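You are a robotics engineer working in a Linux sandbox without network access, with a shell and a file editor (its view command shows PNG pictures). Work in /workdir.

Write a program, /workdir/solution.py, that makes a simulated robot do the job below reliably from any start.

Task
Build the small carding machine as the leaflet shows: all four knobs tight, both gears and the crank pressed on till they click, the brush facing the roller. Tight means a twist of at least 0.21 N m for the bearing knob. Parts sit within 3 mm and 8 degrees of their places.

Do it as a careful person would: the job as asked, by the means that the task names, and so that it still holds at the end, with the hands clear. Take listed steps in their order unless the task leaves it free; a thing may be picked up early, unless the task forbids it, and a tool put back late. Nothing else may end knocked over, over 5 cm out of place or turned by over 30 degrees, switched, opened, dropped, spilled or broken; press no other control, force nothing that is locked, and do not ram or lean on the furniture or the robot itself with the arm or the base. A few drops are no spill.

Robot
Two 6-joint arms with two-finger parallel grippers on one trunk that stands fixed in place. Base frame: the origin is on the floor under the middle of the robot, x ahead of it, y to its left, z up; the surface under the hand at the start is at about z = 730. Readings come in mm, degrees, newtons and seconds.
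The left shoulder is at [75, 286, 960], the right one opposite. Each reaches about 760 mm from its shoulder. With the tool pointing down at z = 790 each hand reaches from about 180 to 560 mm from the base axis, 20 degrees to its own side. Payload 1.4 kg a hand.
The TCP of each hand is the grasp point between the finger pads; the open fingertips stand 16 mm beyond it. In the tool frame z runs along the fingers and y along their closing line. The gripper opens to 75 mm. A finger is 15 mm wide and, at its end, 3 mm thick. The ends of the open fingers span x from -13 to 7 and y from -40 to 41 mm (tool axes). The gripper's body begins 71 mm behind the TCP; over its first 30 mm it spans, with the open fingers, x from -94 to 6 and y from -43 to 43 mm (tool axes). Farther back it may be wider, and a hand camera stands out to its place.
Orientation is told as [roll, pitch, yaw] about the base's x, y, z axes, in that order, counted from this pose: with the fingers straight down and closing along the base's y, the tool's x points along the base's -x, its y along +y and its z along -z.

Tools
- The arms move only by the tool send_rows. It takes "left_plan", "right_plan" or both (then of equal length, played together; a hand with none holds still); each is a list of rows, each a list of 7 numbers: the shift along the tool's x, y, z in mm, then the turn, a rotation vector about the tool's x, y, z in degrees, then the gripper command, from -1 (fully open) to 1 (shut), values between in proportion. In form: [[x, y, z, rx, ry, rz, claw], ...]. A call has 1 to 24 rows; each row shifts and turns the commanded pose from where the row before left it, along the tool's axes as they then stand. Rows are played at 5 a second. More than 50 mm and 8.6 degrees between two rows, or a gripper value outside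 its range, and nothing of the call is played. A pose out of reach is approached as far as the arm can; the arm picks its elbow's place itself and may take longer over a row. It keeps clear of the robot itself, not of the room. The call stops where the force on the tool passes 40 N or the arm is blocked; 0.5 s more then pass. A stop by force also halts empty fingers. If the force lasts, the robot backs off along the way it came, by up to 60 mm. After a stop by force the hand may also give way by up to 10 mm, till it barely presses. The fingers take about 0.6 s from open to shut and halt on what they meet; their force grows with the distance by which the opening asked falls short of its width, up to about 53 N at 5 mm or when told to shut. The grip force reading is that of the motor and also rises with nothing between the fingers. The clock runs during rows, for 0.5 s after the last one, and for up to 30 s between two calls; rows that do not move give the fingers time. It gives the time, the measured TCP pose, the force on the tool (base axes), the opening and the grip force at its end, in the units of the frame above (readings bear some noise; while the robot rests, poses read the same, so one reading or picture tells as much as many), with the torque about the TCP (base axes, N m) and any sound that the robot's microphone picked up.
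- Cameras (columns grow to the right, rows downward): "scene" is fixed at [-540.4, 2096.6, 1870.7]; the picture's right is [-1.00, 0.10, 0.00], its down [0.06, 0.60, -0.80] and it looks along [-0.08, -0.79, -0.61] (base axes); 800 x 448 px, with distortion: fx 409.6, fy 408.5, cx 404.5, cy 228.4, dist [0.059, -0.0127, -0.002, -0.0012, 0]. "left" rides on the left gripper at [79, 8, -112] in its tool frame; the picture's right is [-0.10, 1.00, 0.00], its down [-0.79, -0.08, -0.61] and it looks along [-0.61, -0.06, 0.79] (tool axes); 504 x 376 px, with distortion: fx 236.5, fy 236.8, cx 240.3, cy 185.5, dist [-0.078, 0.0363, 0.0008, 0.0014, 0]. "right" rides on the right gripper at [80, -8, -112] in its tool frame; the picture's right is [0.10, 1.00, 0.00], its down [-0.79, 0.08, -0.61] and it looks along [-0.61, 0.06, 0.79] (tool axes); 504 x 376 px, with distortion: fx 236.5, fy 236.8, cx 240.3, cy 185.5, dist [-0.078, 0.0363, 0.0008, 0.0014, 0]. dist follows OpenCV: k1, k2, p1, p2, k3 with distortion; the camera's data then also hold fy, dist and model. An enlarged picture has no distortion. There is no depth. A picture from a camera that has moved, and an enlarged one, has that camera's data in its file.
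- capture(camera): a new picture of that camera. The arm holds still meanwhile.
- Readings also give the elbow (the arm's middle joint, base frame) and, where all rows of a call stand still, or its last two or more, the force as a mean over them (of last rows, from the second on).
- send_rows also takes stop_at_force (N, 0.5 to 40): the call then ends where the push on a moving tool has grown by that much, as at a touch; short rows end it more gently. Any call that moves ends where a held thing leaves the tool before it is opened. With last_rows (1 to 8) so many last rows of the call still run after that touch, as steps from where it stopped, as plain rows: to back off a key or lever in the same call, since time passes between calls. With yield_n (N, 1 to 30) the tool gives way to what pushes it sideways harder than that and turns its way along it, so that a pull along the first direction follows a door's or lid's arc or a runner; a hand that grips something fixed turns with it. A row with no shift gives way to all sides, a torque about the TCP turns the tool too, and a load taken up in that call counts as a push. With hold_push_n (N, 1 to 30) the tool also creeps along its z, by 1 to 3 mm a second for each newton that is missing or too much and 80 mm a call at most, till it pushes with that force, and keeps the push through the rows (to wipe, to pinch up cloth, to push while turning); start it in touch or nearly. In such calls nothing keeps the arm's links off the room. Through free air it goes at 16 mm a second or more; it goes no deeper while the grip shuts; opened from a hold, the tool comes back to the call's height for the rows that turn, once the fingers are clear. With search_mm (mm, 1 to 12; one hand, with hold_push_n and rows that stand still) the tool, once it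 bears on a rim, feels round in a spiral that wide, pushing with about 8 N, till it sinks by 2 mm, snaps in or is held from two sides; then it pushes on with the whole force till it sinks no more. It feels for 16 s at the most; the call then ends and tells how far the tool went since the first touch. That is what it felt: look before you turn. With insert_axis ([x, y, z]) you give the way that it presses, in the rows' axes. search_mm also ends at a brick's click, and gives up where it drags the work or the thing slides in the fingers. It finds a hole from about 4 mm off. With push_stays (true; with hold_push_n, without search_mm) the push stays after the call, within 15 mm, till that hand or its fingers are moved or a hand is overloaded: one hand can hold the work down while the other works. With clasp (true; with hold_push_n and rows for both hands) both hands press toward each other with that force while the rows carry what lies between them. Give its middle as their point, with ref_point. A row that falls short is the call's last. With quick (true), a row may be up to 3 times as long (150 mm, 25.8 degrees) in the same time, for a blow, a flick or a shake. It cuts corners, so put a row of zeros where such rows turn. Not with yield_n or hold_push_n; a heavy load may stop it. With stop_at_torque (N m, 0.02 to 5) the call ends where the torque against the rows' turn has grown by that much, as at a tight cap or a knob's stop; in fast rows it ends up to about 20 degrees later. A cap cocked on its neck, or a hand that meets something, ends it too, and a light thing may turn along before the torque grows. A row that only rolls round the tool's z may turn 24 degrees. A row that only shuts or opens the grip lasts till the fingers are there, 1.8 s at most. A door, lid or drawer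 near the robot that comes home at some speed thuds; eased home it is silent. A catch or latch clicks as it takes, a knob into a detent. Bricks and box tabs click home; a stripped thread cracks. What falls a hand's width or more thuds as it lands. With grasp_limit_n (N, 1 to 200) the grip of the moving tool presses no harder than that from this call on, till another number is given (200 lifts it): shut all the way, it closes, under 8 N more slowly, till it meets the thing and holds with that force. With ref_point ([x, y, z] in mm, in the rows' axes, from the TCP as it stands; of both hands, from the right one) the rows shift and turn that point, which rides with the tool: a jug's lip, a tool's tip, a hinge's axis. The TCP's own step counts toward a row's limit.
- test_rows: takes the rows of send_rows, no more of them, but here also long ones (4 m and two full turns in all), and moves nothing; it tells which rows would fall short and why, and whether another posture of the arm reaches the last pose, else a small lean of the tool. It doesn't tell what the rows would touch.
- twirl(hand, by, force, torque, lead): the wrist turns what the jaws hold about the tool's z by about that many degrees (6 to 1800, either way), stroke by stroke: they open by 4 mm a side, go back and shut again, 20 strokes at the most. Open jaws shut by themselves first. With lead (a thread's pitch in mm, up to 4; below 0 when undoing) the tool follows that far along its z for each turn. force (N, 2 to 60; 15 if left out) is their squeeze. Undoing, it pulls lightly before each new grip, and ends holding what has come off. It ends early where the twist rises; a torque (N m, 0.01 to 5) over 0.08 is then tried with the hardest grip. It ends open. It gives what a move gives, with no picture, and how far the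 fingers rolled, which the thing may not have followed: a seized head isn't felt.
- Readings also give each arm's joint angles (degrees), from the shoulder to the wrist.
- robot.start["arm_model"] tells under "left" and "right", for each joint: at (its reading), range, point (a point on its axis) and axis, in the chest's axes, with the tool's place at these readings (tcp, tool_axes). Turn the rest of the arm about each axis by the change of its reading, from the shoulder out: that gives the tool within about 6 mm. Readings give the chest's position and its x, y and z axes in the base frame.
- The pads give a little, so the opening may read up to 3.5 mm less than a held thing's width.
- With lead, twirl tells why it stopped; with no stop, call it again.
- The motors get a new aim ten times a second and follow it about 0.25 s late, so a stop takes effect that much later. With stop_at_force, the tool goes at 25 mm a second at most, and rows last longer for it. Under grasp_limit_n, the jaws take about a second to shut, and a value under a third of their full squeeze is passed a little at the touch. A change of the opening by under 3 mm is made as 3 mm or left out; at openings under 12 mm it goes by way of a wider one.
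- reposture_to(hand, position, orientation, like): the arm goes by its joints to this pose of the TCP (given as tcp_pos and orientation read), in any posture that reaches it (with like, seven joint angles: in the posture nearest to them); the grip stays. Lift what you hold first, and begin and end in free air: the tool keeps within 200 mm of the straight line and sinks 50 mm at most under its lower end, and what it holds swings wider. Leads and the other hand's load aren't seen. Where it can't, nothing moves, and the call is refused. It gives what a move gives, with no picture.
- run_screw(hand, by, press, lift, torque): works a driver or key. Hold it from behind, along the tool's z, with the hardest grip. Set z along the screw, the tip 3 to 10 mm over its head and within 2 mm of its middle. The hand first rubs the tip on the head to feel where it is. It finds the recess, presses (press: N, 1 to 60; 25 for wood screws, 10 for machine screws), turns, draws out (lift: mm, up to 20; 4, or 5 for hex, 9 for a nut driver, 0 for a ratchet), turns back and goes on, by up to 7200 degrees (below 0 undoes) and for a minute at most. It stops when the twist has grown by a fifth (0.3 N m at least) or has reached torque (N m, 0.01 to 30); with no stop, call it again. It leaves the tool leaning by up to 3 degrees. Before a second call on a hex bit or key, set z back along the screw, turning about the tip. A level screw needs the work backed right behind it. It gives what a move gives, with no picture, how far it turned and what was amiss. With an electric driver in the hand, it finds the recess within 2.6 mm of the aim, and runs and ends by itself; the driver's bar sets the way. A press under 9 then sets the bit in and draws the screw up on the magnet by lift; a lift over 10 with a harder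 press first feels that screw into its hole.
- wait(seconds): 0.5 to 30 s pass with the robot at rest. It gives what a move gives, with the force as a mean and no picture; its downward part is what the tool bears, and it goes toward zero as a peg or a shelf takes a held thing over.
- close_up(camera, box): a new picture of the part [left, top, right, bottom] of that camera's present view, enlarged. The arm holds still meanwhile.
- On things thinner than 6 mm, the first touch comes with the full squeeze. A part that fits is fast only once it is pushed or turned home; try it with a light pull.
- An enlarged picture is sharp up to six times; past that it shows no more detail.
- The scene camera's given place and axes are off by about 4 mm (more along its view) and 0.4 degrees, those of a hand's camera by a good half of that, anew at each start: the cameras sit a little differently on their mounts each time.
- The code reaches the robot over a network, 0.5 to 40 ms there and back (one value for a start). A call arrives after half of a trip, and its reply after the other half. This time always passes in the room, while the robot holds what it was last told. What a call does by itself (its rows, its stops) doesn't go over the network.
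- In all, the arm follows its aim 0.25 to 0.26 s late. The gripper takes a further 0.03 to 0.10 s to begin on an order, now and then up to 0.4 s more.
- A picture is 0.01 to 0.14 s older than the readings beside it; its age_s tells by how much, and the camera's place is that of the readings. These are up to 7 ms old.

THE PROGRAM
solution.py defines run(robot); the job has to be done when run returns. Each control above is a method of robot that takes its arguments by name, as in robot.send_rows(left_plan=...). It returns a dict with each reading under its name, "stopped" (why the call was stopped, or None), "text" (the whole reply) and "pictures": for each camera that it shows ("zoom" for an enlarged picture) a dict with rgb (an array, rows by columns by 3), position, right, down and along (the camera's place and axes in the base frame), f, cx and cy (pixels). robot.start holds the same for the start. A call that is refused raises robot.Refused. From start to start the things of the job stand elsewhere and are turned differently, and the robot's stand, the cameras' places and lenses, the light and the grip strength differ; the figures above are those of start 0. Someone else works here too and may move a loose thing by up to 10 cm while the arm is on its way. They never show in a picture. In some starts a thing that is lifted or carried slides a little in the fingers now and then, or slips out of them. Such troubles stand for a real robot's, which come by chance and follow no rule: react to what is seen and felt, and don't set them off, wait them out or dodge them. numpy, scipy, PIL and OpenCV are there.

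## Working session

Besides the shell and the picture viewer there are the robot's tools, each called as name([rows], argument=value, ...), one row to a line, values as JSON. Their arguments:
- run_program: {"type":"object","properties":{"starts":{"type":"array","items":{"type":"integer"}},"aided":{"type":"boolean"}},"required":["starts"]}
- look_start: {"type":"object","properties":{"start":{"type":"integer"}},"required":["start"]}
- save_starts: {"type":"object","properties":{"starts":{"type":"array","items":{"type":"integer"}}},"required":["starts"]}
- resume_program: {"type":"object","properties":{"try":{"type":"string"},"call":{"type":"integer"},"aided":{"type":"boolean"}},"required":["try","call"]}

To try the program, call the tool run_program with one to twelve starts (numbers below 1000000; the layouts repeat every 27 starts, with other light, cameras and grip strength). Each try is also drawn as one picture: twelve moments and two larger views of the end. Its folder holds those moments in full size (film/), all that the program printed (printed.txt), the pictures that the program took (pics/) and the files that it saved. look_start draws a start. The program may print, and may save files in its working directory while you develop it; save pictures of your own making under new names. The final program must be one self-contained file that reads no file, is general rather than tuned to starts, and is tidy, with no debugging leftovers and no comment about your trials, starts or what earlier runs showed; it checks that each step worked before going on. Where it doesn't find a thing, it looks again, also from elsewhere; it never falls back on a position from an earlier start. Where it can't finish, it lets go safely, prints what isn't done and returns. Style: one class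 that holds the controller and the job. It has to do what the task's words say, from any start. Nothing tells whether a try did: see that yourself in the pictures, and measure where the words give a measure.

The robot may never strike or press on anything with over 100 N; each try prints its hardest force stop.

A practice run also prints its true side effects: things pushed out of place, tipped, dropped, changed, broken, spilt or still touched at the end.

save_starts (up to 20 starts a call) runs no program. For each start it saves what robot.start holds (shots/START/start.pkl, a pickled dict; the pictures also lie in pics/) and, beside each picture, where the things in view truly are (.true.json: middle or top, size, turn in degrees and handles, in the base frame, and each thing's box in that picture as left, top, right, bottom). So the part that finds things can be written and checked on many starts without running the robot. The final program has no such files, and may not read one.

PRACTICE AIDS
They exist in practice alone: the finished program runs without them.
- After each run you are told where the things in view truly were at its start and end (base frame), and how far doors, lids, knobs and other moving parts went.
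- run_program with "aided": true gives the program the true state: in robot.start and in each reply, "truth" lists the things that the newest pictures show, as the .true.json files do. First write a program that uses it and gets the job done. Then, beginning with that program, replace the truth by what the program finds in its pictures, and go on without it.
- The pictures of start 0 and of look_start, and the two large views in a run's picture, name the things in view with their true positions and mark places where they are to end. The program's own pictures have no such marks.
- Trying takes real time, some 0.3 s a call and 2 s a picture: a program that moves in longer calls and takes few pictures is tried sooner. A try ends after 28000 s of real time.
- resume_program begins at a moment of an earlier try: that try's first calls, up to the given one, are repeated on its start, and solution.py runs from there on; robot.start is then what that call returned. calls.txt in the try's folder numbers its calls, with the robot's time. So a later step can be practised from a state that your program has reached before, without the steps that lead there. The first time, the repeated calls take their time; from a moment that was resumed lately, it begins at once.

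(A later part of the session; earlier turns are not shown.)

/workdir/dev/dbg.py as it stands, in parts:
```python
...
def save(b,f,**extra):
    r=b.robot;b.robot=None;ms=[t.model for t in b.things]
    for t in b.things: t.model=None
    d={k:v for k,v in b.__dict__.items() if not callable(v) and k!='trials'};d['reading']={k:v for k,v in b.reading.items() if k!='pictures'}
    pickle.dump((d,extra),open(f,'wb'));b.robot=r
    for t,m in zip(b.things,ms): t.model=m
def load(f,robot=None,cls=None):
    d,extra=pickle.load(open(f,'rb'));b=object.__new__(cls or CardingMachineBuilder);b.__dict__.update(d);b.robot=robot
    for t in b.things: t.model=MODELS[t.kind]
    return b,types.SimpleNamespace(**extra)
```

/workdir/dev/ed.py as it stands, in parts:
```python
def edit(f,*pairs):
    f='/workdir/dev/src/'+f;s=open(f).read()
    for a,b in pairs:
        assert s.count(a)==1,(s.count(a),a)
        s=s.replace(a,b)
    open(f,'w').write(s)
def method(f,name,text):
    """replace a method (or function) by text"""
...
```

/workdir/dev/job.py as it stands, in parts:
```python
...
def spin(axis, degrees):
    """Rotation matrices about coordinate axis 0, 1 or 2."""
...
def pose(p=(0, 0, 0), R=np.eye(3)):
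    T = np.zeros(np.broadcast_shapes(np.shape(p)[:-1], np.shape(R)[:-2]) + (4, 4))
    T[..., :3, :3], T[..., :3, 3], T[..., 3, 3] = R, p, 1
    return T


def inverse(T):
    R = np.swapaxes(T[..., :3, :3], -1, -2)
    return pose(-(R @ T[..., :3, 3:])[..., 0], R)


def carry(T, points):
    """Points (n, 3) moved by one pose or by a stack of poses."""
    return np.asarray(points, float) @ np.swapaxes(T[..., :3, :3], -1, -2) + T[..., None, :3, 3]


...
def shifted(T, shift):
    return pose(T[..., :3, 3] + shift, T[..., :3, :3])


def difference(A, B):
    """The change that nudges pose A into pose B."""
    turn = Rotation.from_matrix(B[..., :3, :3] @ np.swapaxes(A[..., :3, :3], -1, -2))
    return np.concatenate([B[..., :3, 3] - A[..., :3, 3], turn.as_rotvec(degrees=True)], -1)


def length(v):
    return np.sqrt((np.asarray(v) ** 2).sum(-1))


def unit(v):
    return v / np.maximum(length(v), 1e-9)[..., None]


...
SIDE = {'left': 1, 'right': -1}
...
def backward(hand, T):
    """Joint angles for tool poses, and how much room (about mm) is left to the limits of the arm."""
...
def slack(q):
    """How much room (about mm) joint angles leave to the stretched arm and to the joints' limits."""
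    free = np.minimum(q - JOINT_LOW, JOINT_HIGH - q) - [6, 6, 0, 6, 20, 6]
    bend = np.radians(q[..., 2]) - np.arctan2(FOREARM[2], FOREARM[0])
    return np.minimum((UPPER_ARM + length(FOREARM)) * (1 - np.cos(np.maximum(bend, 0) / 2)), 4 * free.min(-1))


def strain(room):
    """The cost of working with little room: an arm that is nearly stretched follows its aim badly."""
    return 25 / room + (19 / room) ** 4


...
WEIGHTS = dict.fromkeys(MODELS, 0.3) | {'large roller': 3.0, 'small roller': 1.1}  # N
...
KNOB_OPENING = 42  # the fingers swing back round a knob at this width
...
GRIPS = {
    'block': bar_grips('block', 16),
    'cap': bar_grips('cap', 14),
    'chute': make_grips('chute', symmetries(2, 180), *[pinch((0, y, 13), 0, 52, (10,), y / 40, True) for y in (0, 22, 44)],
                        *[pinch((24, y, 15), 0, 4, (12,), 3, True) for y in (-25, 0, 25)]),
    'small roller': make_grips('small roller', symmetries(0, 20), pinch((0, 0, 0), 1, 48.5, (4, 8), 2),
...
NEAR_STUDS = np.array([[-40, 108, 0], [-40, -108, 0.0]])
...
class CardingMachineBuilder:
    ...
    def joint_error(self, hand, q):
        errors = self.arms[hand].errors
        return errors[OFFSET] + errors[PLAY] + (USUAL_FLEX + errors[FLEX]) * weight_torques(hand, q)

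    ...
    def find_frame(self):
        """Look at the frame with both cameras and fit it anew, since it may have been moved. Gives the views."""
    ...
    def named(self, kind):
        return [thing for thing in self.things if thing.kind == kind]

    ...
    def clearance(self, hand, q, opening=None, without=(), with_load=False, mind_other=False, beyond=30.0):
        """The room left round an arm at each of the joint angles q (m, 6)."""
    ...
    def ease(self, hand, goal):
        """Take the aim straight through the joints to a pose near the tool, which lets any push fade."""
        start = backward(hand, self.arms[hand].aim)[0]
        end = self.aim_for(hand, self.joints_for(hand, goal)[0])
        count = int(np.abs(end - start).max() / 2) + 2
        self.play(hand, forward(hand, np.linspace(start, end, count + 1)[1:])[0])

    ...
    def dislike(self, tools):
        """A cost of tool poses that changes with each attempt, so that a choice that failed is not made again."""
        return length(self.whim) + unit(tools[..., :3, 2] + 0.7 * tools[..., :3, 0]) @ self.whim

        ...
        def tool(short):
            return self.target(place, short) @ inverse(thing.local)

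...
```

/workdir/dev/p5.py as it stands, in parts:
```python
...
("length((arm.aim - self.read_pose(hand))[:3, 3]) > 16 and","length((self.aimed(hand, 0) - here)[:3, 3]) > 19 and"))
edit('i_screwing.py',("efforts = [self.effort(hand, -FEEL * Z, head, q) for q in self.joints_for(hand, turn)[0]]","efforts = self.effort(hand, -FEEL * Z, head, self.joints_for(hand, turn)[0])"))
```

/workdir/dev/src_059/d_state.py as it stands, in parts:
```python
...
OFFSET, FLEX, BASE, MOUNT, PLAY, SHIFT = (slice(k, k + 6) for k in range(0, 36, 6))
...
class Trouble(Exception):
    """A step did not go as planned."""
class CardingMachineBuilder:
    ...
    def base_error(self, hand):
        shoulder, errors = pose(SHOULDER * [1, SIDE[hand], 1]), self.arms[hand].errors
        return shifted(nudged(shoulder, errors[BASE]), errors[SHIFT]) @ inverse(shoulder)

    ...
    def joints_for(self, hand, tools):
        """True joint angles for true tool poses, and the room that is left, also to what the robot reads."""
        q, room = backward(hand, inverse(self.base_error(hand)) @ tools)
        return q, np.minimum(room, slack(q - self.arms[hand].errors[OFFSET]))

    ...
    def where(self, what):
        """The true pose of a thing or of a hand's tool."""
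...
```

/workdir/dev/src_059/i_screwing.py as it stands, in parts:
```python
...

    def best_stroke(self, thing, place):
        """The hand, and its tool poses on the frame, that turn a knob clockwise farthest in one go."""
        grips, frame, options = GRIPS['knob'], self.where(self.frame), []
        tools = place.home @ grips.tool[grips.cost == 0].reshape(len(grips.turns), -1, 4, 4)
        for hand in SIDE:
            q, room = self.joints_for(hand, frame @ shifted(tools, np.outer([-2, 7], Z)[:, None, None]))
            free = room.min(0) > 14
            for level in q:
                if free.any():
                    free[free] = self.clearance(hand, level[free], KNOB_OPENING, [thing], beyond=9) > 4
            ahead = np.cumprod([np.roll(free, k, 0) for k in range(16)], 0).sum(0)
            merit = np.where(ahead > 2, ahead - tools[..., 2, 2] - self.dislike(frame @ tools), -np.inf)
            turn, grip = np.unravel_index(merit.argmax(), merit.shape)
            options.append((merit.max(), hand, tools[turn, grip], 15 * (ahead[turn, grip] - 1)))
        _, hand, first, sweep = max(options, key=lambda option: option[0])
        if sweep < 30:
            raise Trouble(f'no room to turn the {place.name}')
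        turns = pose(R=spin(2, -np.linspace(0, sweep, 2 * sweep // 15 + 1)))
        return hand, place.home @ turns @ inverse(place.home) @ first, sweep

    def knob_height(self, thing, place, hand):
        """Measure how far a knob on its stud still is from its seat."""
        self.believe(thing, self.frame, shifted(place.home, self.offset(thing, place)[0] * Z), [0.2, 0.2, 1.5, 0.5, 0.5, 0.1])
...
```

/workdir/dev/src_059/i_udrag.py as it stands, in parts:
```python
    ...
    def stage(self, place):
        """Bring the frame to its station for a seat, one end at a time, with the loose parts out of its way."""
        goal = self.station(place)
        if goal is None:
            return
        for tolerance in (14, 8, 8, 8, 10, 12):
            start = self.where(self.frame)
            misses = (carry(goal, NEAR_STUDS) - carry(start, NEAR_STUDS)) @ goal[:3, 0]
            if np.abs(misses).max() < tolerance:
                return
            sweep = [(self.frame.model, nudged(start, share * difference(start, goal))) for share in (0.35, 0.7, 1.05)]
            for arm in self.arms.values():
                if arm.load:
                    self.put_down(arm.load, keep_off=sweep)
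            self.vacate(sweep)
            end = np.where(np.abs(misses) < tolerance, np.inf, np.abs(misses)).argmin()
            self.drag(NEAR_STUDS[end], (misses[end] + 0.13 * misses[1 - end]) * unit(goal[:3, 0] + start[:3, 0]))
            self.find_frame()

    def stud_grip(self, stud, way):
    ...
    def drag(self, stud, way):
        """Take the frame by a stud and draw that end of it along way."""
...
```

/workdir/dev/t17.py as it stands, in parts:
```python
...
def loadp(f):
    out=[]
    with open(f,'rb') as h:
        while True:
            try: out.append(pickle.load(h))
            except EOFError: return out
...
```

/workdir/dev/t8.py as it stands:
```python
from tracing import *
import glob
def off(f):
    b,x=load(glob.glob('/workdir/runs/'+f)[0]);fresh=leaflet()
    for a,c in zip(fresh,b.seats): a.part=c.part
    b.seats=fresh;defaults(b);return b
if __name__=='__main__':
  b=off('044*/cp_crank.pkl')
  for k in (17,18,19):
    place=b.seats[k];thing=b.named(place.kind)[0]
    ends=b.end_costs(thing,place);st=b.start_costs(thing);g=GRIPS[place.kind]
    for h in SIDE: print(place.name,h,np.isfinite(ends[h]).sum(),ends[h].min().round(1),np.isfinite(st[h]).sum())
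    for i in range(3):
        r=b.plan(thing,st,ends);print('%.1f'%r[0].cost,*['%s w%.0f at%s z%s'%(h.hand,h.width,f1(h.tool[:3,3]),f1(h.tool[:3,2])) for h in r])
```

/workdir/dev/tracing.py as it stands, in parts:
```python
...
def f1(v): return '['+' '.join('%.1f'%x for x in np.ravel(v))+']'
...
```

```bash
cd /workdir/dev; export PYTHONPATH=/workdir/dev:$PYTHONPATH; cat > /tmp/b2.py <<'EOF'
from t8 import *
from t17 import loadp
import sys,glob,os
rows=[]
for d in sorted(glob.glob('/workdir/runs/05[5-9]_start*')):
    if not os.path.exists(d+'/cp_last.pkl'): continue
    try: b=off(os.path.basename(d)+'/cp_last.pkl')
    except Exception as e: print(d,e);continue
    offs={h:b.joint_error(h,np.array([10,40,60,50,90,0.])) for h in SIDE}
    print(os.path.basename(d),*[f1(offs[h]) for h in SIDE])
    for p in loadp(d+'/plays.pkl'):
        st=p['stack']
        if 'go_to' in st[:5] or ('settle' in st[:5] and 'engage' not in st and 'press' not in st):
            h=p['hand'];qa,room=backward(h,p['aims'][-1]);m=difference(p['aims'][-1],p['pose'])
            rows.append([*qa,*offs[h],length(m[:3]),length(m[3:]),p['ok'] is True,int(d.split('start')[1]),WEIGHTS.get(p['load'],0)])
np.save('/tmp/rows.npy',np.array(rows))
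EOF
python3 /tmp/b2.py | awk 'NR%1==0' | cut -c1-120 | tail -50
```

```text
055_start29 [-1.1 0.7 0.8 0.7 -1.0 -3.6] [0.8 0.6 0.3 -2.6 -0.1 -1.9]
055_start33 [0.1 0.3 0.2 2.4 -1.1 -1.2] [-0.3 1.0 -0.1 4.5 -0.6 1.3]
055_start43 [-0.8 0.5 0.8 1.8 -1.2 -3.0] [0.5 0.9 0.8 -2.9 -0.9 -4.9]
055_start46 [-0.1 0.3 0.7 -0.1 0.0 -4.6] [-0.1 0.3 0.1 0.8 -0.7 5.3]
055_start49 [0.4 0.1 0.8 -1.7 0.8 1.6] [-0.0 1.1 0.5 -0.7 0.8 -2.7]
055_start5 [-1.2 0.4 0.3 -0.8 -1.5 -1.8] [1.3 0.3 0.5 -1.1 1.8 -0.9]
056_start28 [0.0 0.3 0.5 3.2 -2.0 1.5] [0.1 0.7 0.8 -1.5 1.5 -1.3]
056_start29 [-1.4 0.8 0.7 0.7 -1.0 -3.5] [1.2 0.7 0.2 -2.6 -0.1 -2.0]
056_start35 [-0.2 0.2 0.6 1.8 -3.2 1.3] [-0.6 0.7 0.9 1.5 -0.5 -0.0]
056_start38 [-0.3 0.9 0.3 3.0 -1.3 0.0] [0.3 0.7 0.2 1.7 1.7 1.4]
056_start40 [-1.7 0.9 1.3 1.9 -0.7 0.0] [1.2 0.7 0.1 0.6 -1.2 -1.6]
056_start42 [-0.7 0.8 0.4 3.7 1.9 -2.2] [1.2 0.7 0.3 -1.3 1.0 -0.7]
056_start44 [-1.3 0.2 0.4 0.2 -1.4 -1.9] [0.7 0.6 0.4 -5.0 -0.5 -0.2]
056_start46 [0.7 0.3 0.7 -0.0 0.0 -4.6] [-0.9 0.5 0.2 0.6 -0.6 4.2]
056_start48 [-0.2 0.2 1.0 -0.7 1.3 0.3] [0.5 1.1 0.8 -2.7 1.1 0.2]
056_start51 [-0.5 -0.2 0.9 0.2 -0.3 0.4] [0.2 1.0 0.3 -1.3 -1.6 -0.6]
058_start56 [-0.6 0.7 0.8 0.6 -1.0 -3.3] [0.4 0.6 0.2 -2.6 -0.2 -2.2]
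058_start58 [0.1 0.3 0.3 -3.8 -1.8 -2.3] [-0.5 0.9 -0.0 -1.9 -1.3 0.0]
058_start61 [1.3 0.3 0.8 -5.6 0.0 0.0] [-0.7 1.0 -0.6 -1.2 2.2 4.2]
058_start62 [-0.3 0.2 0.8 1.6 -3.2 1.3] [-0.5 0.6 0.9 1.5 -0.5 0.3]
058_start63 [0.9 -0.0 0.6 -2.4 1.8 -4.0] [-0.3 -0.1 0.3 0.9 1.7 2.9]
058_start64 [-0.4 0.6 0.4 1.3 1.7 -0.8] [0.4 0.6 0.2 -1.1 -1.5 0.7]
058_start68 [0.6 0.2 0.6 -1.5 0.9 0.6] [-0.8 0.9 0.3 0.7 -1.8 -1.6]
058_start69 [-1.3 0.6 0.7 3.6 1.9 -2.4] [1.8 0.9 0.1 -1.3 1.0 -0.8]
058_start71 [-1.3 0.4 0.3 0.1 -1.4 -2.0] [0.7 0.6 0.4 -5.0 -0.5 -0.0]
058_start73 [-0.2 0.5 0.6 -0.1 -0.0 -4.5] [-0.1 0.5 -0.0 0.7 -0.7 5.9]
058_start74 [0.4 0.9 0.3 -1.4 -1.2 -0.7] [-0.2 0.7 0.4 1.0 2.9 -0.0]
058_start75 [2.2 0.9 0.5 -0.7 1.4 0.0] [-1.8 1.1 0.5 -2.4 1.2 0.8]
059_start54 [-1.4 0.8 -0.0 3.3 -0.3 1.5] [1.1 0.8 -0.5 -3.1 -1.1 0.7]
059_start56 [-0.9 0.7 0.8 0.6 -1.0 -3.2] [0.6 0.6 0.2 -2.6 -0.2 -2.1]
059_start57 [1.2 0.5 0.7 1.8 -1.2 -1.2] [-1.4 0.6 0.3 0.3 0.2 -0.1]
059_start59 [-0.2 0.3 0.3 -0.8 -1.5 -2.0] [0.2 0.4 0.5 -1.1 1.8 -0.4]
059_start60 [0.5 0.4 0.3 2.4 -1.0 -1.3] [-0.7 1.0 0.1 4.3 -0.6 1.4]
059_start66 [1.5 0.6 0.6 1.8 0.4 -2.6] [-1.6 -0.0 0.8 9.8 -2.4 -1.5]
059_start70 [-1.7 0.4 1.0 1.8 -1.2 -2.9] [1.3 0.7 0.4 -2.2 -0.9 -3.9]
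059_start72 [-0.9 0.8 0.7 1.7 -2.5 -1.9] [0.0 1.0 0.3 -0.0 -2.9 4.3]
059_start74 [0.6 0.9 0.3 -1.3 -1.2 -0.6] [-0.2 0.6 0.3 1.1 2.8 -0.0]
059_start77 [3.3 1.0 0.4 -0.9 1.8 -3.7] [-3.2 0.9 0.6 3.3 -0.8 -0.6]
059_start79 [0.9 0.5 0.5 -3.3 2.4 0.4] [-0.9 0.4 0.6 -0.5 -2.0 2.6]
059_start80 [-1.0 0.5 0.6 -0.9 0.9 2.1] [1.4 0.2 -0.1 -2.9 1.4 -1.7]
```

```bash
cd /workdir/dev; cat > /tmp/b3.py <<'EOF'
import numpy as np
R=np.load('/tmp/rows.npy');q=R[:,:6];o=R[:,6:12];m=R[:,12];st=R[:,15]
def table(sel,q4):
    e3=[15,25,30,35,40,45,50,60,75,180];e4=[-90,0,30,50,60,65,70,75,80,95]
    print('q3\\q4 ',*['%12s'%('%d..%d'%(a,b)) for a,b in zip(e4,e4[1:])])
    for a,b in zip(e3,e3[1:]):
        print('%3d-%3d'%(a,b),*[('%4d %3.0f/%3.0f'%(s.sum(),np.median(m[s]),np.percentile(m[s],90)) if s.any() else ' '*12) for c,d in zip(e4,e4[1:]) for s in [sel&(q[:,2]>=a)&(q[:,2]<b)&(q4>=c)&(q4<d)]])
table(st!=66,q[:,3]+o[:,3])
table(st==66,q[:,3]+o[:,3])
EOF
python3 /tmp/b3.py
```

```text
q3\q4        -90..0        0..30       30..50       50..60       60..65       65..70       70..75       75..80       80..95
 15- 25                                                        1  11/ 11                 1   3/  3    2   9/  9    3  36/ 37
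 25- 30                                           3   6/  8    1   4/  4                12   5/ 20    8   3/ 12    3  42/ 45
 30- 35                              5   4/  7   14   9/ 10    2  11/ 12    9  12/ 18   25   5/ 14   16   3/  4   15   3/ 15
 35- 40                            114   8/ 10   10   6/ 10   10   5/ 13   37   8/ 13   18   3/  6   43   2/  5   23   2/  5
 40- 45                             53   3/  5   39   4/ 10   54   4/ 10   95   3/  5   76   3/  5   50   2/  4   26   3/  5
 45- 50                45   3/  8  118   3/  7  171   3/  6   52   3/  7  139   3/  6  121   3/  5   59   3/  5   13   2/  4
 50- 60   39   4/  6  186   4/  6  366   3/  7  388   3/  6  136   3/  8  195   3/  5  182   3/  5   99   3/  5   18   2/  4
 60- 75  171   3/  8  411   3/  9  787   3/  6  554   3/  6  239   3/  5  318   2/  5  248   3/  5   49   3/  5    1   2/  2
 75-180 3109   3/  5 3281   2/  5 2620   3/  5 1046   2/  5  509   3/  5  342   2/  4 1290   2/  5   58   1/  3    6   2/  3
q3\q4        -90..0        0..30       30..50       50..60       60..65       65..70       70..75       75..80       80..95
 15- 25                                                                                               1  65/ 65             
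 25- 30                                                                     1  38/ 38    1  45/ 45    1  15/ 15    3  44/ 49
 30- 35                                           2   5/  6    1  21/ 21                 4  14/ 28    3  19/ 34    4  48/ 64
 35- 40                                           5   7/ 17    1  26/ 26    3   3/ 19    4  11/ 16                 6  13/ 57
 40- 45                              1   8/  8   11   8/  9                 1  13/ 13                              4  25/ 45
 45- 50                                           5   3/ 10                              2   5/  6    9   4/ 12             
 50- 60                              3   6/  8    7   4/  9    8   5/ 10    4   5/119    4   7/169    2  11/ 17             
 60- 75    1   2/  2   38   3/  5    7   3/  4    9   4/ 16    6   3/  5   12   3/  5    8   3/  5                          
 75-180   39   3/  6   50   2/  4   72   3/  5   16   2/  4   14   2/  5   21   2/  3   34   2/  6    3   1/  1    2   3/  4
```

```bash
cd /workdir/dev; cat src/d_state.py; sed -n 1,60p t8.py | head -40
```

```text
# ---------------------------------------------------------------- the controller and the job

# An arm's part of the filter state: joint offsets, joint flex per N m, arm mount, camera mount, and what holds
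# for the present posture only: the joints' play and a shift of the tool.
OFFSET, FLEX, BASE, MOUNT, PLAY, SHIFT = (slice(k, k + 6) for k in range(0, 36, 6))
PASSING = slice(PLAY.start, None)
USUAL_FLEX = np.array([0, 0.05, 0.05, 0.5, 0.7, 0.7])
ARM_DOUBT = np.r_[[1.5, 1.5, 1.5, 3, 3, 3], 0.4 * USUAL_FLEX + 0.001, [3.0] * 3, [1.2] * 3, [1.6] * 3, [0.3] * 3,
                  [0.1, 0.07, 0.07, 0.13, 0.13, 0.15], [1.1] * 3]

TRIES = 6  # how often a seat is tried before the job is given up
FOUND = 0.55  # the share of its edges that must show for a thing to count as seen
LIKELY = 0.45  # the share that is enough where the thing is expected
GLARE = 205  # from this brightness on, metal shows no colour
SLIP = np.array([1.2, 0.15, 1.2, 0.4, 2.5, 0.4])  # how a held part may have moved in the fingers between two looks
BUDGE = np.array([0.6, 0.6, 0, 0, 0, 0.15])  # how the frame may have moved after a touch


class Trouble(Exception):
    """A step did not go as planned."""


class CardingMachineBuilder:
    def __init__(self, robot):
        self.robot = robot
        self.reading = robot.start
        self.random = np.random.default_rng(0)
        self.things = []
        self.seats = leaflet()
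        self.clicked = False
        self.whim = np.zeros(3)
        self.cov = np.zeros((0, 0))
        self.arms = {}
        for hand in SIDE:
            lens = robot.start['pictures'][hand]
            read = self.read_pose(hand)
            self.arms[hand] = SimpleNamespace(
                slot=self.new_slot(ARM_DOUBT), errors=np.zeros(len(ARM_DOUBT)), lens=lens, gain=np.ones(3),
                mount=inverse(read) @ self.picture_pose(lens), aim=read, sag=np.zeros(6), claw=-1.0, load=None, width=0.0,
                joints=self.read_joints(hand))
        self.bench = self.add_thing('bench', None, np.eye(4), [25, 30, 3, 0.1, 0.1, 3])
        self.frame = self.add_thing('frame', self.bench, FRAME_HOME, [1, 1, 0.1, 0.05, 0.05, 0.3])
        for kind, place in HOLDERS:
            self.add_thing(kind, self.bench, pose(place), [0.7, 0.7, 0.3, 1, 1, 1])

    # ------------------------------------------------------------ what is believed

    def new_slot(self, doubt):
        start = len(self.cov)
        self.cov = np.pad(self.cov, (0, len(doubt)))
        self.cov[start:, start:] = np.diag(np.square(doubt))
        return slice(start, len(self.cov))

    def add_thing(self, kind, parent, local, doubt):
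        """Enter a thing that rides on parent: a thing, a hand's name, or None for the room."""
        thing = SimpleNamespace(kind=kind, model=MODELS[kind], parent=parent, local=local, slot=self.new_slot(doubt),
                                lost=True, checked=True, left_at=None, support=0.0, mass=0.0, evidence=0.0,
                                margin=0.0, parallax=0.0)
        self.things.append(thing)
        return thing

    def believe(self, thing, parent, local, doubt):
        """Replace what is known of a thing's place."""
        thing.parent, thing.local, thing.lost = parent, local, False
        self.cov[thing.slot] = self.cov[:, thing.slot] = 0
        self.loosen(thing, doubt)

    def loosen(self, thing, doubt, pivot=None, blind=0 * Z):
        """Add doubt along and about the parent's axes, but little along the direction blind.

        The turns are about the pivot or the thing's origin.
        """
        spread = np.diag(np.array(doubt, float))
        spread[:3] -= 0.8 * np.outer(blind, blind) @ spread[:3]
        if pivot is not None:
            spread[:3, 3:] = np.cross(np.radians(spread[3:, 3:]), thing.local[:3, 3] - pivot).T
        self.cov[thing.slot, thing.slot] += spread @ spread.T

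    def mistrust(self, hand):
        """Allow for the tool standing much farther from its readings than is usual."""
        entries = np.arange(len(self.cov))[self.arms[hand].slot][PASSING]
        self.cov[entries, entries] += np.square(4 * ARM_DOUBT[PASSING])

    def read_pose(self, hand):
        R = Rotation.from_euler('xyz', self.reading[hand + '_orientation'], degrees=True).as_matrix()
        return pose(self.reading[hand + '_tcp_pos'], R @ DOWN)

    def read_joints(self, hand):
        return np.delete(self.reading[hand + '_joint angles'], 2)

    def opening(self, hand):
        return self.reading[hand + '_width']

    @staticmethod
    def picture_pose(picture):
        u, _, vt = np.linalg.svd(np.column_stack([picture['right'], picture['down'], picture['along']]))
        return pose(picture['position'], u @ vt)

    def joint_error(self, hand, q):
        errors = self.arms[hand].errors
        return errors[OFFSET] + errors[PLAY] + (USUAL_FLEX + errors[FLEX]) * weight_torques(hand, q)

    def base_error(self, hand):
        shoulder, errors = pose(SHOULDER * [1, SIDE[hand], 1]), self.arms[hand].errors
        return shifted(nudged(shoulder, errors[BASE]), errors[SHIFT]) @ inverse(shoulder)

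    def tool_at(self, hand, q):
        return self.base_error(hand) @ forward(hand, q)[0]

    def joints_for(self, hand, tools):
        """True joint angles for true tool poses, and the room that is left, also to what the robot reads."""
        q, room = backward(hand, inverse(self.base_error(hand)) @ tools)
        return q, np.minimum(room, slack(q - self.arms[hand].errors[OFFSET]))

    def joints(self, hand):
        q = self.read_joints(hand)
        return q + self.joint_error(hand, q)

    def where(self, what):
        """The true pose of a thing or of a hand's tool."""
        if what is None:
            return np.eye(4)
        if isinstance(what, str):
            read, true = forward(what, [self.read_joints(what), self.joints(what)])[0]
            return self.base_error(what) @ true @ inverse(read) @ self.read_pose(what)
        return self.where(what.parent) @ what.local

    def sensitivity(self, what):
        """How a thing or a tool moves with each entry of the filter state, as twists."""
        M = np.zeros((6, len(self.cov)))
        if isinstance(what, str):
            _, points, axes = forward(what, self.joints(what))
            each = np.radians(np.c_[np.cross(points, axes), axes]).T
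            flex = each * weight_torques(what, self.read_joints(what))
            M[:, self.arms[what].slot] = np.c_[each, flex, twists(points[0]), np.zeros((6, 6)), each, np.eye(6, 3)]
        elif what is not None:
            parent = self.where(what.parent)
            M = self.sensitivity(what.parent)
            M[:, what.slot] = twists((parent @ what.local)[:3, 3], parent[:3, :3])
        return M

    def camera(self, hand):
        arm = self.arms[hand]
        return self.where(hand) @ nudged(arm.mount, arm.errors[MOUNT])

    def camera_sensitivity(self, hand):
        M = self.sensitivity(hand)
        M[:, self.arms[hand].slot][:, MOUNT] = twists(self.camera(hand)[:3, 3], self.where(hand)[:3, :3])
        return M

    def correct(self, change):
        for arm in self.arms.values():
            arm.errors = arm.errors + change[arm.slot]
        for thing in self.things:
            if change[thing.slot].any():
                thing.local = nudged(thing.local, change[thing.slot])

    def snapshot(self):
        return self.cov.copy(), [a.errors for a in self.arms.values()], [t.local for t in self.things]

    def restore(self, snapshot):
        self.cov = snapshot[0].copy()
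        for arm, errors in zip(self.arms.values(), snapshot[1]):
            arm.errors = errors
        for thing, local in zip(self.things, snapshot[2]):
            thing.local = local

    def take_reading(self, reply):
        """Keep a move's readings. What was learned for one posture fades as the joints turn."""
        self.reading = reply
        self.clicked |= 'snap' in reply.get('heard', '')
        for hand, arm in self.arms.items():
            q = self.read_joints(hand)
            travel = np.abs(q - arm.joints)
            keep = np.exp(-np.r_[travel / 6 + travel.max() / 30, [travel[:3].max() / 60] * 3])
            entries = np.arange(len(self.cov))[arm.slot][PASSING]
            arm.joints, arm.errors = q, arm.errors.copy()
            arm.errors[PASSING] *= keep
            self.cov[entries] *= keep[:, None]
            self.cov[:, entries] *= keep
            self.cov[entries, entries] += (1 - keep ** 2) * ARM_DOUBT[PASSING] ** 2

from tracing import *
import glob
def off(f):
    b,x=load(glob.glob('/workdir/runs/'+f)[0]);fresh=leaflet()
    for a,c in zip(fresh,b.seats): a.part=c.part
    b.seats=fresh;defaults(b);return b
if __name__=='__main__':
  b=off('044*/cp_crank.pkl')
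  for k in (17,18,19):
    place=b.seats[k];thing=b.named(place.kind)[0]
    ends=b.end_costs(thing,place);st=b.start_costs(thing);g=GRIPS[place.kind]
    for h in SIDE: print(place.name,h,np.isfinite(ends[h]).sum(),ends[h].min().round(1),np.isfinite(st[h]).sum())
    for i in range(3):
        r=b.plan(thing,st,ends);print('%.1f'%r[0].cost,*['%s w%.0f at%s z%s'%(h.hand,h.width,f1(h.tool[:3,3]),f1(h.tool[:3,2])) for h in r])
```

```bash
cd /workdir/dev; export PYTHONPATH=/workdir/dev:$PYTHONPATH; cp -r src src_059b; cat > /tmp/e1.py <<'EOF'
from ed import *
edit('i_udrag.py',("""        for tolerance in (14, 8, 8, 8, 10, 12):
            start = self.where(self.frame)
            misses = (carry(goal, NEAR_STUDS) - carry(start, NEAR_STUDS)) @ goal[:3, 0]
            if np.abs(misses).max() < tolerance:
                return
""","""        end = None
        for tolerance in (14, 8, 8, 8, 10, 12, 14):
            start = self.where(self.frame)
            misses = (carry(goal, NEAR_STUDS) - carry(start, NEAR_STUDS)) @ goal[:3, 0]
            ways = misses + 0.13 * misses[::-1]
            if np.abs(ways).max() < tolerance:
                return
"""),("""            end = np.where(np.abs(misses) < tolerance, np.inf, np.abs(misses)).argmin()
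            self.drag(NEAR_STUDS[end], (misses[end] + 0.13 * misses[1 - end]) * unit(goal[:3, 0] + start[:3, 0]))
            self.find_frame()
""","""            end = min((abs(way) < tolerance, k == end, abs(way), k) for k, way in enumerate(ways))[-1]
            self.drag(NEAR_STUDS[end], ways[end] * unit(goal[:3, 0] + start[:3, 0]))
            self.find_frame()
        raise Trouble('the frame does not move as it is drawn')
"""))
method('i_screwing.py','best_stroke','''    def best_stroke(self, thing, place):
        """The hand, and its tool poses on the frame, that turn a knob clockwise far and with ease."""
        grips, frame, options = GRIPS['knob'], self.where(self.frame), []
        tools = place.home @ grips.tool[grips.cost == 0].reshape(len(grips.turns), -1, 4, 4)
        for hand in SIDE:
            q, room = self.joints_for(hand, frame @ shifted(tools, np.outer([-2, 7, 35], Z)[:, None, None]))
            room = np.minimum(room[:2].min(0), room[2] + 3)
            free = room > 12
            for level in q[:2]:
                if free.any():
                    free[free] = self.clearance(hand, level[free], KNOB_OPENING, [thing], beyond=9) > 4
            each = np.where(free, strain(np.maximum(room, 12)), np.inf) + tools[..., 2, 2] + self.dislike(frame @ tools) / 2
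            worst = np.maximum.accumulate([np.roll(each, k, 0) for k in range(16)])[2:]
            costs = worst + 24 / np.arange(2, 16)[:, None, None]
            steps, turn, grip = np.unravel_index(costs.argmin(), costs.shape)
            options.append((costs.min(), hand, tools[turn, grip], 15 * (steps + 2)))
        cost, hand, first, sweep = min(options, key=lambda option: option[0])
        if np.isinf(cost):
            raise Trouble(f'no room to turn the {place.name}')
        turns = pose(R=spin(2, -np.linspace(0, sweep, 2 * sweep // 15 + 1)))
        return hand, place.home @ turns @ inverse(place.home) @ first, sweep
''')
edit('d_state.py',("""        \"\"\"True joint angles for true tool poses, and the room that is left, also to what the robot reads.\"\"\"
        q, room = backward(hand, inverse(self.base_error(hand)) @ tools)
        return q, np.minimum(room, slack(q - self.arms[hand].errors[OFFSET]))
""","""        \"\"\"True joint angles for true tool poses, and the room that is left, also to what the robot reads.

        An arm whose wrist reads far off needs more room to follow its aim.
        \"\"\"
        q, room = backward(hand, inverse(self.base_error(hand)) @ tools)
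        offsets = self.arms[hand].errors[OFFSET]
        return q, np.minimum(room, slack(q - offsets)) - max(offsets[3] - 3, 0)
"""))
EOF
python3 /tmp/e1.py; python3 build.py; cat > /tmp/b4.py <<'EOF'
from t8 import *
import os
seen=set()
for d in sorted(glob.glob('/workdir/runs/05[5-9]_start*'))[::-1]:
    L=int(d.split('start')[1])%27
    if L in seen or not os.path.exists(d+'/cp_near_right_knob.pkl'): continue
    seen.add(L);out=[]
    b=off(os.path.basename(d)+'/cp_near_right_knob.pkl');b.whim=np.zeros(3)
    for place in b.seats[11:15]:
        thing=place.part or [t for t in b.named('knob') if not any(t is s.part for s in b.seats)][0]
        try:
            h,st,sw=CardingMachineBuilder.best_stroke(b,thing,place)
            T=b.where(b.frame)@st
            q,r=b.joints_for(h,T);q2,r2=b.joints_for(h,shifted(T,35*Z))
            out.append('%s %3d z%.1f room %3.0f/%3.0f q3 %2.0f q4 %2.0f'%(h[0],sw,st[0,2,2],r.min(),r2.min(),q2[:,2].min(),q2[:,3].max()))
        except Trouble as e: out.append(str(e))
    print('%2d'%L,'%3.0f %4.0f'%tuple(b.where(b.frame)[:2,3]),' | '.join(out))
EOF
python3 /tmp/b4.py
```

```text
26 490  118 l 135 z-0.8 room  68/ 56 q3 68 q4 62 | r 120 z-0.5 room  44/ 36 q3 57 q4 45 | l 195 z-1.0 room  45/ 45 q3 83 q4 70 | l 135 z-0.8 room  59/ 48 q3 64 q4 62
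25 493   50 l 120 z-0.8 room  70/ 58 q3 69 q4 53 | r 120 z-0.6 room  56/ 46 q3 63 q4 51 | l 180 z-1.0 room  58/ 29 q3 75 q4 71 | r 150 z-0.9 room  62/ 43 q3 64 q4 70
23 475  -80 l 120 z-0.6 room  56/ 46 q3 63 q4 53 | r 150 z-0.8 room  52/ 39 q3 60 q4 72 | l 150 z-0.9 room  72/ 53 q3 69 q4 67 | r 195 z-1.0 room  61/ 51 q3 83 q4 69
20 578   -7 l 105 z-0.6 room  55/ 45 q3 62 q4 45 | r  90 z-0.5 room  32/ 25 q3 49 q4 28 | l 135 z-0.8 room  48/ 36 q3 57 q4 69 | r 120 z-0.6 room  39/ 28 q3 52 q4 55
16 486  -27 l 120 z-0.6 room  67/ 56 q3 68 q4 50 | r 135 z-0.6 room  51/ 41 q3 60 q4 66 | l 150 z-0.9 room  70/ 50 q3 68 q4 70 | r 195 z-1.0 room  55/ 31 q3 75 q4 72
12 506   91 l 135 z-0.8 room  53/ 41 q3 60 q4 67 | r 105 z-0.5 room  46/ 43 q3 65 q4 32 | l 195 z-1.0 room  59/ 43 q3 78 q4 71 | r 120 z-0.6 room  72/ 62 q3 74 q4 48
 6 508   97 l 150 z-0.8 room  48/ 36 q3 57 q4 72 | r 105 z-0.5 room  48/ 40 q3 59 q4 35 | l 195 z-1.0 room  52/ 44 q3 79 q4 71 | r 120 z-0.6 room  75/ 64 q3 72 q4 47
 5 561   66 l 120 z-0.5 room  45/ 42 q3 61 q4 44 | r 105 z-0.5 room  33/ 25 q3 50 q4 38 | l 150 z-0.8 room  58/ 46 q3 62 q4 69 | r 120 z-0.6 room  60/ 50 q3 65 q4 49
 3 480  -11 l 135 z-0.8 room  59/ 47 q3 63 q4 62 | r 135 z-0.6 room  59/ 48 q3 64 q4 59 | l 195 z-1.0 room  43/ 37 q3 75 q4 73 | r 180 z-1.0 room  65/ 36 q3 70 q4 73
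 2 611  -24 l  75 z-0.5 room  60/ 52 q3 66 q4 15 | r  90 z-0.5 room  32/ 25 q3 50 q4 30 | l  90 z-0.8 room  53/ 41 q3 60 q4 47 | r 120 z-0.6 room  42/ 32 q3 55 q4 54
 0 611   -8 l  90 z-0.5 room  41/ 33 q3 55 q4 29 | r  75 z-0.5 room  43/ 36 q3 57 q4 20 | l 120 z-0.8 room  32/ 21 q3 47 q4 63 | r 105 z-0.6 room  46/ 36 q3 57 q4 48
21 530   83 l 120 z-0.8 room  73/ 61 q3 70 q4 53 | r 105 z-0.5 room  34/ 26 q3 51 q4 37 | l 195 z-1.0 room  47/ 35 q3 75 q4 72 | r 120 z-0.6 room  54/ 43 q3 61 q4 52
19 552  175 l 105 z-0.6 room  66/ 55 q3 68 q4 44 | l  90 z-0.6 room  36/ 27 q3 51 q4 44 | l 150 z-0.9 room  67/ 48 q3 67 q4 70 | l 120 z-0.6 room  70/ 60 q3 70 q4 49
17 526  120 l 150 z-0.8 room  40/ 29 q3 52 q4 73 | r  90 z-0.5 room  35/ 27 q3 51 q4 32 | l 195 z-1.0 room  48/ 38 q3 76 q4 72 | l 120 z-0.6 room  52/ 42 q3 60 q4 54
15 516  -19 l 120 z-0.6 room  59/ 48 q3 64 q4 52 | r 105 z-0.6 room  66/ 56 q3 67 q4 42 | l 135 z-0.9 room  78/ 64 q3 72 q4 62 | r 150 z-0.9 room  60/ 36 q3 63 q4 72
14 522  102 l 120 z-0.8 room  69/ 57 q3 69 q4 53 | r 105 z-0.5 room  40/ 32 q3 54 q4 36 | l 180 z-1.0 room  65/ 36 q3 74 q4 71 | r 120 z-0.6 room  65/ 54 q3 67 q4 49
10 486  -35 l 120 z-0.6 room  64/ 53 q3 66 q4 51 | r 135 z-0.6 room  56/ 45 q3 62 q4 65 | l 150 z-0.9 room  76/ 58 q3 71 q4 68 | r 195 z-1.0 room  55/ 37 q3 76 q4 72
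 9 488    0 l 135 z-0.6 room  54/ 44 q3 62 q4 60 | r 135 z-0.6 room  61/ 51 q3 65 q4 58 | l 165 z-1.0 room  63/ 33 q3 70 q4 71 | r 180 z-1.0 room  68/ 39 q3 71 q4 72
 8 600  -39 l  90 z-0.5 room  33/ 26 q3 51 q4 31 | r  90 z-0.5 room  48/ 41 q3 60 q4 25 | l  90 z-0.8 room  55/ 44 q3 62 q4 46 | r 120 z-0.6 room  58/ 48 q3 64 q4 49
 7 500  -10 l 135 z-0.6 room  41/ 31 q3 54 q4 63 | r 135 z-0.6 room  52/ 41 q3 60 q4 60 | l 135 z-0.9 room  85/ 61 q3 76 q4 61 | r 150 z-0.9 room  74/ 45 q3 70 q4 69
 4 497  -49 l 120 z-0.6 room  44/ 34 q3 55 q4 56 | r 135 z-0.6 room  52/ 41 q3 60 q4 66 | l 150 z-0.8 room  65/ 42 q3 66 q4 68 | r 195 z-1.0 room  57/ 31 q3 75 q4 72
24 553   23 l 105 z-0.5 room  57/ 57 q3 70 q4 32 | r 105 z-0.5 room  57/ 49 q3 64 q4 30 | l 135 z-0.8 room  67/ 55 q3 68 q4 61 | r 135 z-0.6 room  56/ 45 q3 62 q4 61
13 547   86 l 120 z-0.6 room  44/ 34 q3 57 q4 54 | r 105 z-0.5 room  36/ 28 q3 52 q4 39 | l 150 z-0.9 room  62/ 49 q3 65 q4 69 | r 120 z-0.6 room  68/ 58 q3 68 q4 47
11 477  -46 l 120 z-0.6 room  70/ 59 q3 69 q4 50 | r 150 z-0.8 room  46/ 33 q3 56 q4 74 | l 150 z-0.9 room  71/ 48 q3 68 q4 70 | r 195 z-1.0 room  53/ 46 q3 80 q4 70
 1 480  102 l 150 z-0.9 room  60/ 40 q3 63 q4 72 | r 120 z-0.5 room  45/ 40 q3 60 q4 45 | l 210 z-1.0 room  43/ 43 q3 73 q4 71 | l 135 z-0.8 room  64/ 52 q3 66 q4 63
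22 489    1 l 135 z-0.6 room  56/ 45 q3 63 q4 59 | r 135 z-0.6 room  58/ 47 q3 63 q4 58 | l 165 z-1.0 room  64/ 35 q3 70 q4 71 | r 180 z-1.0 room  61/ 32 q3 69 q4 73
```

```bash
cd /workdir; F='s/ cam (\[[^]]*\] ?)+//; s/  +\|/ |/g'; sed -n '760,800p' runs/059_start70/log.txt | grep -v "CHECKPOINT\|real \|fingers\|settle" | sed -E "$F" | cut -c1-150; echo; sed -n '85,130p' runs/059_start70/log.txt | grep -v "CHECKPOINT\|real \|settle" | sed -E "$F" | cut -c1-150; for s in 79 80 57 59 77 56; do grep -n TROUBLE runs/059_start$s/log.txt; done
```

```text
 871  1417   look#183 l| frame 0.82/131 | knob 0.63/60 [-0.0 0.1 -0.3 -0.4 -0.1 -0.5]
 876  1421   look#184 l| frame 0.62/63 | knob 0.52/58 [-0.0 0.0 -0.0 0.2 -0.2 -0.1]
 879  1425   drawn out knob lag 6.4
 880  1425   look#185 l| frame 0.87/99 | knob 0.43/42 [0.0 0.0 0.0 0.0 0.0 0.0]
 880  1425   mistrust left
 880  1425   look#186 l| frame 0.88/98 | knob 0.59/42 [1.3 -0.9 0.8 -3.0 -0.1 1.2]
 880  1425   mistrust left
 880  1425   look#187 l| frame 0.88/98 | knob 0.59/39 [1.2 -0.9 1.1 -4.0 1.0 0.9]
 880  1425  plan knob 29.4 left at[12.9 0.5 18.1] z[-1.0 -0.0 -0.1] right at[-4.1 0.0 15.7] z[0.3 0.0 0.9] left at[0.0 5.1 33.1] z[-0.0 -0.6 -0.8]
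 880  1425  > hand_over knob
 881  1432   TROUBLE there is no clear way for the left arm
 881  1432  > recover
 881  1432   > find_frame
 883  1440    look#188 r| frame 0.80/237 | knob 0.00/0 [0.0 0.0 0.0 0.0 0.0 0.0]
 885  1442    look#189 r| frame 0.84/245 | knob 0.00/0 [0.0 0.0 0.0 0.0 0.0 0.0]
 885  1442    frame at [-0.7 0.6 0.0 -0.0 -0.0 0.1]
 885  1442  offset short [-76.3] entry 13 aside [77.5]
 886  1442  look#190 l| frame 0.87/104 | knob 0.67/41 [0.3 0.0 -0.2 -0.6 0.3 0.1]
 886  1442  plan knob 21.2 left at[12.4 0.7 18.2] z[-1.0 0.0 -0.1] right at[-3.5 -2.0 33.9] z[0.4 0.3 -0.9]
 886  1442  > hand_over knob
 887  1450   TROUBLE there is no clear way for the left arm
 887  1450  > recover
 887  1450   > find_frame
 889  1459    look#191 r| frame 0.82/236 | knob 0.00/0 [0.0 -0.0 0.0 0.0 -0.0 -0.0]
 891  1461    look#192 r| frame 0.85/245 | knob 0.00/0 [0.0 -0.0 0.0 0.0 -0.0 -0.0]
 891  1461    frame at [-0.6 0.3 0.0 0.0 -0.0 0.1]
 891  1461  offset short [-75.6] entry 13 aside [78.0]
 892  1461  look#193 l| frame 0.86/103 | knob 0.73/42 [0.0 0.0 0.1 -0.3 0.2 -0.0]
 892  1461  plan knob NONE
 892  1461  > put_down knob
 896  1480   look#194 l| frame 0.00/0 | knob 0.97/39 [-0.6 0.3 0.5 -0.4 -4.3 -0.6]

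  82   159  offset short [-65.6 -65.5] entry 47 aside [481.6 355.9]
  82   159  plan block 6.7 left at[0.0 -9.6 11.5] z[0.0 0.6 -0.8]
  82   159  > grasp block
  83   164   fingers left 28 -> 27.8
  87   170   look#28 l| frame 0.00/0 | block 0.02/171 [0.0 0.0 0.0 0.0 0.0 0.0]
  87   170   look#29 l| frame 0.00/0 | block 0.02/174 [0.0 0.0 0.0 0.0 0.0 0.0]
  87   170   look#30 l| frame 0.00/0 | block 0.46/131 [-10.1 31.8 44.7 -2.1 -1.0 0.8]
  87   170   TROUBLE the block is not where it was
  87   170  > recover
  90   179   > find_frame
  92   182    look#31 r| frame 0.90/497 | block 0.00/0 [0.0 -0.0 -0.0 0.0 0.0 0.0]
  94   185    look#32 l| frame 0.94/412 | block 0.00/0 [0.0 -0.0 -0.0 -0.0 -0.0 0.0]
  94   185    frame at [-0.2 -0.2 0.0 0.0 -0.0 0.0]
  94   185   > inspect block
  96   191    mistrust left
  96   191    look#33 l| frame 0.00/0 | block 0.05/234 [0.0 -0.0 0.1 0.1 0.0 -0.1]
  98   194    mistrust left
  98   194    look#34 l| frame 0.00/0 | block 0.10/207 [0.0 0.0 0.0 0.0 0.0 0.0]
  98   194    guises block 27.6(-1.7) 51.2(30.7) *89.4(54.6) 28.2(14.5)
  98   194    find block True 0.89 [595.8 376.2 750.1] up [-0.0 -0.0 1.0]
  98   194  offset short [-65.5 -65.9] entry 47 aside [532.5 363.4]
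  98   194  offset short [-71.9 -64.2] entry 47 aside [594.8 429.5]
  98   194  offset short [-65.5 -65.9] entry 47 aside [532.5 363.4]
  98   194  offset short [-65.5 -65.9] entry 47 aside [532.5 363.4]
  98   194  plan block 7.6 left at[0.0 34.6 11.5] z[0.0 -0.6 -0.8]
  98   194  > grasp block
  99   198   fingers left 28 -> 27.8
 102   202   look#35 l| frame 0.00/0 | block 0.94/240 [-0.7 -0.1 0.3 -1.2 -0.0 -0.0]
 104   204   look#36 l| frame 0.82/5 | block 0.91/181 [-0.2 -0.1 0.3 -0.2 -0.0 0.1]
 106   206   fingers left 0 -> 17.0
 107   207   drawn out block lag 2.6
 108   207   look#37 l| frame 0.88/8 | block 0.96/140 [0.5 -0.3 -0.4 0.3 0.1 0.1]
 108   207  plan block 2.7 left at[0.1 34.3 11.3] z[0.0 -0.6 -0.8]
 108   207  > engage block far block
 110   210   TROUBLE stopped in row 1 (left hand): the held thing left the tool
 110   210  > recover
 111   211   fingers left 10 -> 9.9
 114   218   > find_frame
964:1240  1823   TROUBLE the brush is not seen in the fingers
1005:1281  1886   TROUBLE the brush is not seen to sit right
668: 843  1276   TROUBLE the right camera has no place to look from
42:  30    72   TROUBLE the chute is not where it was
```

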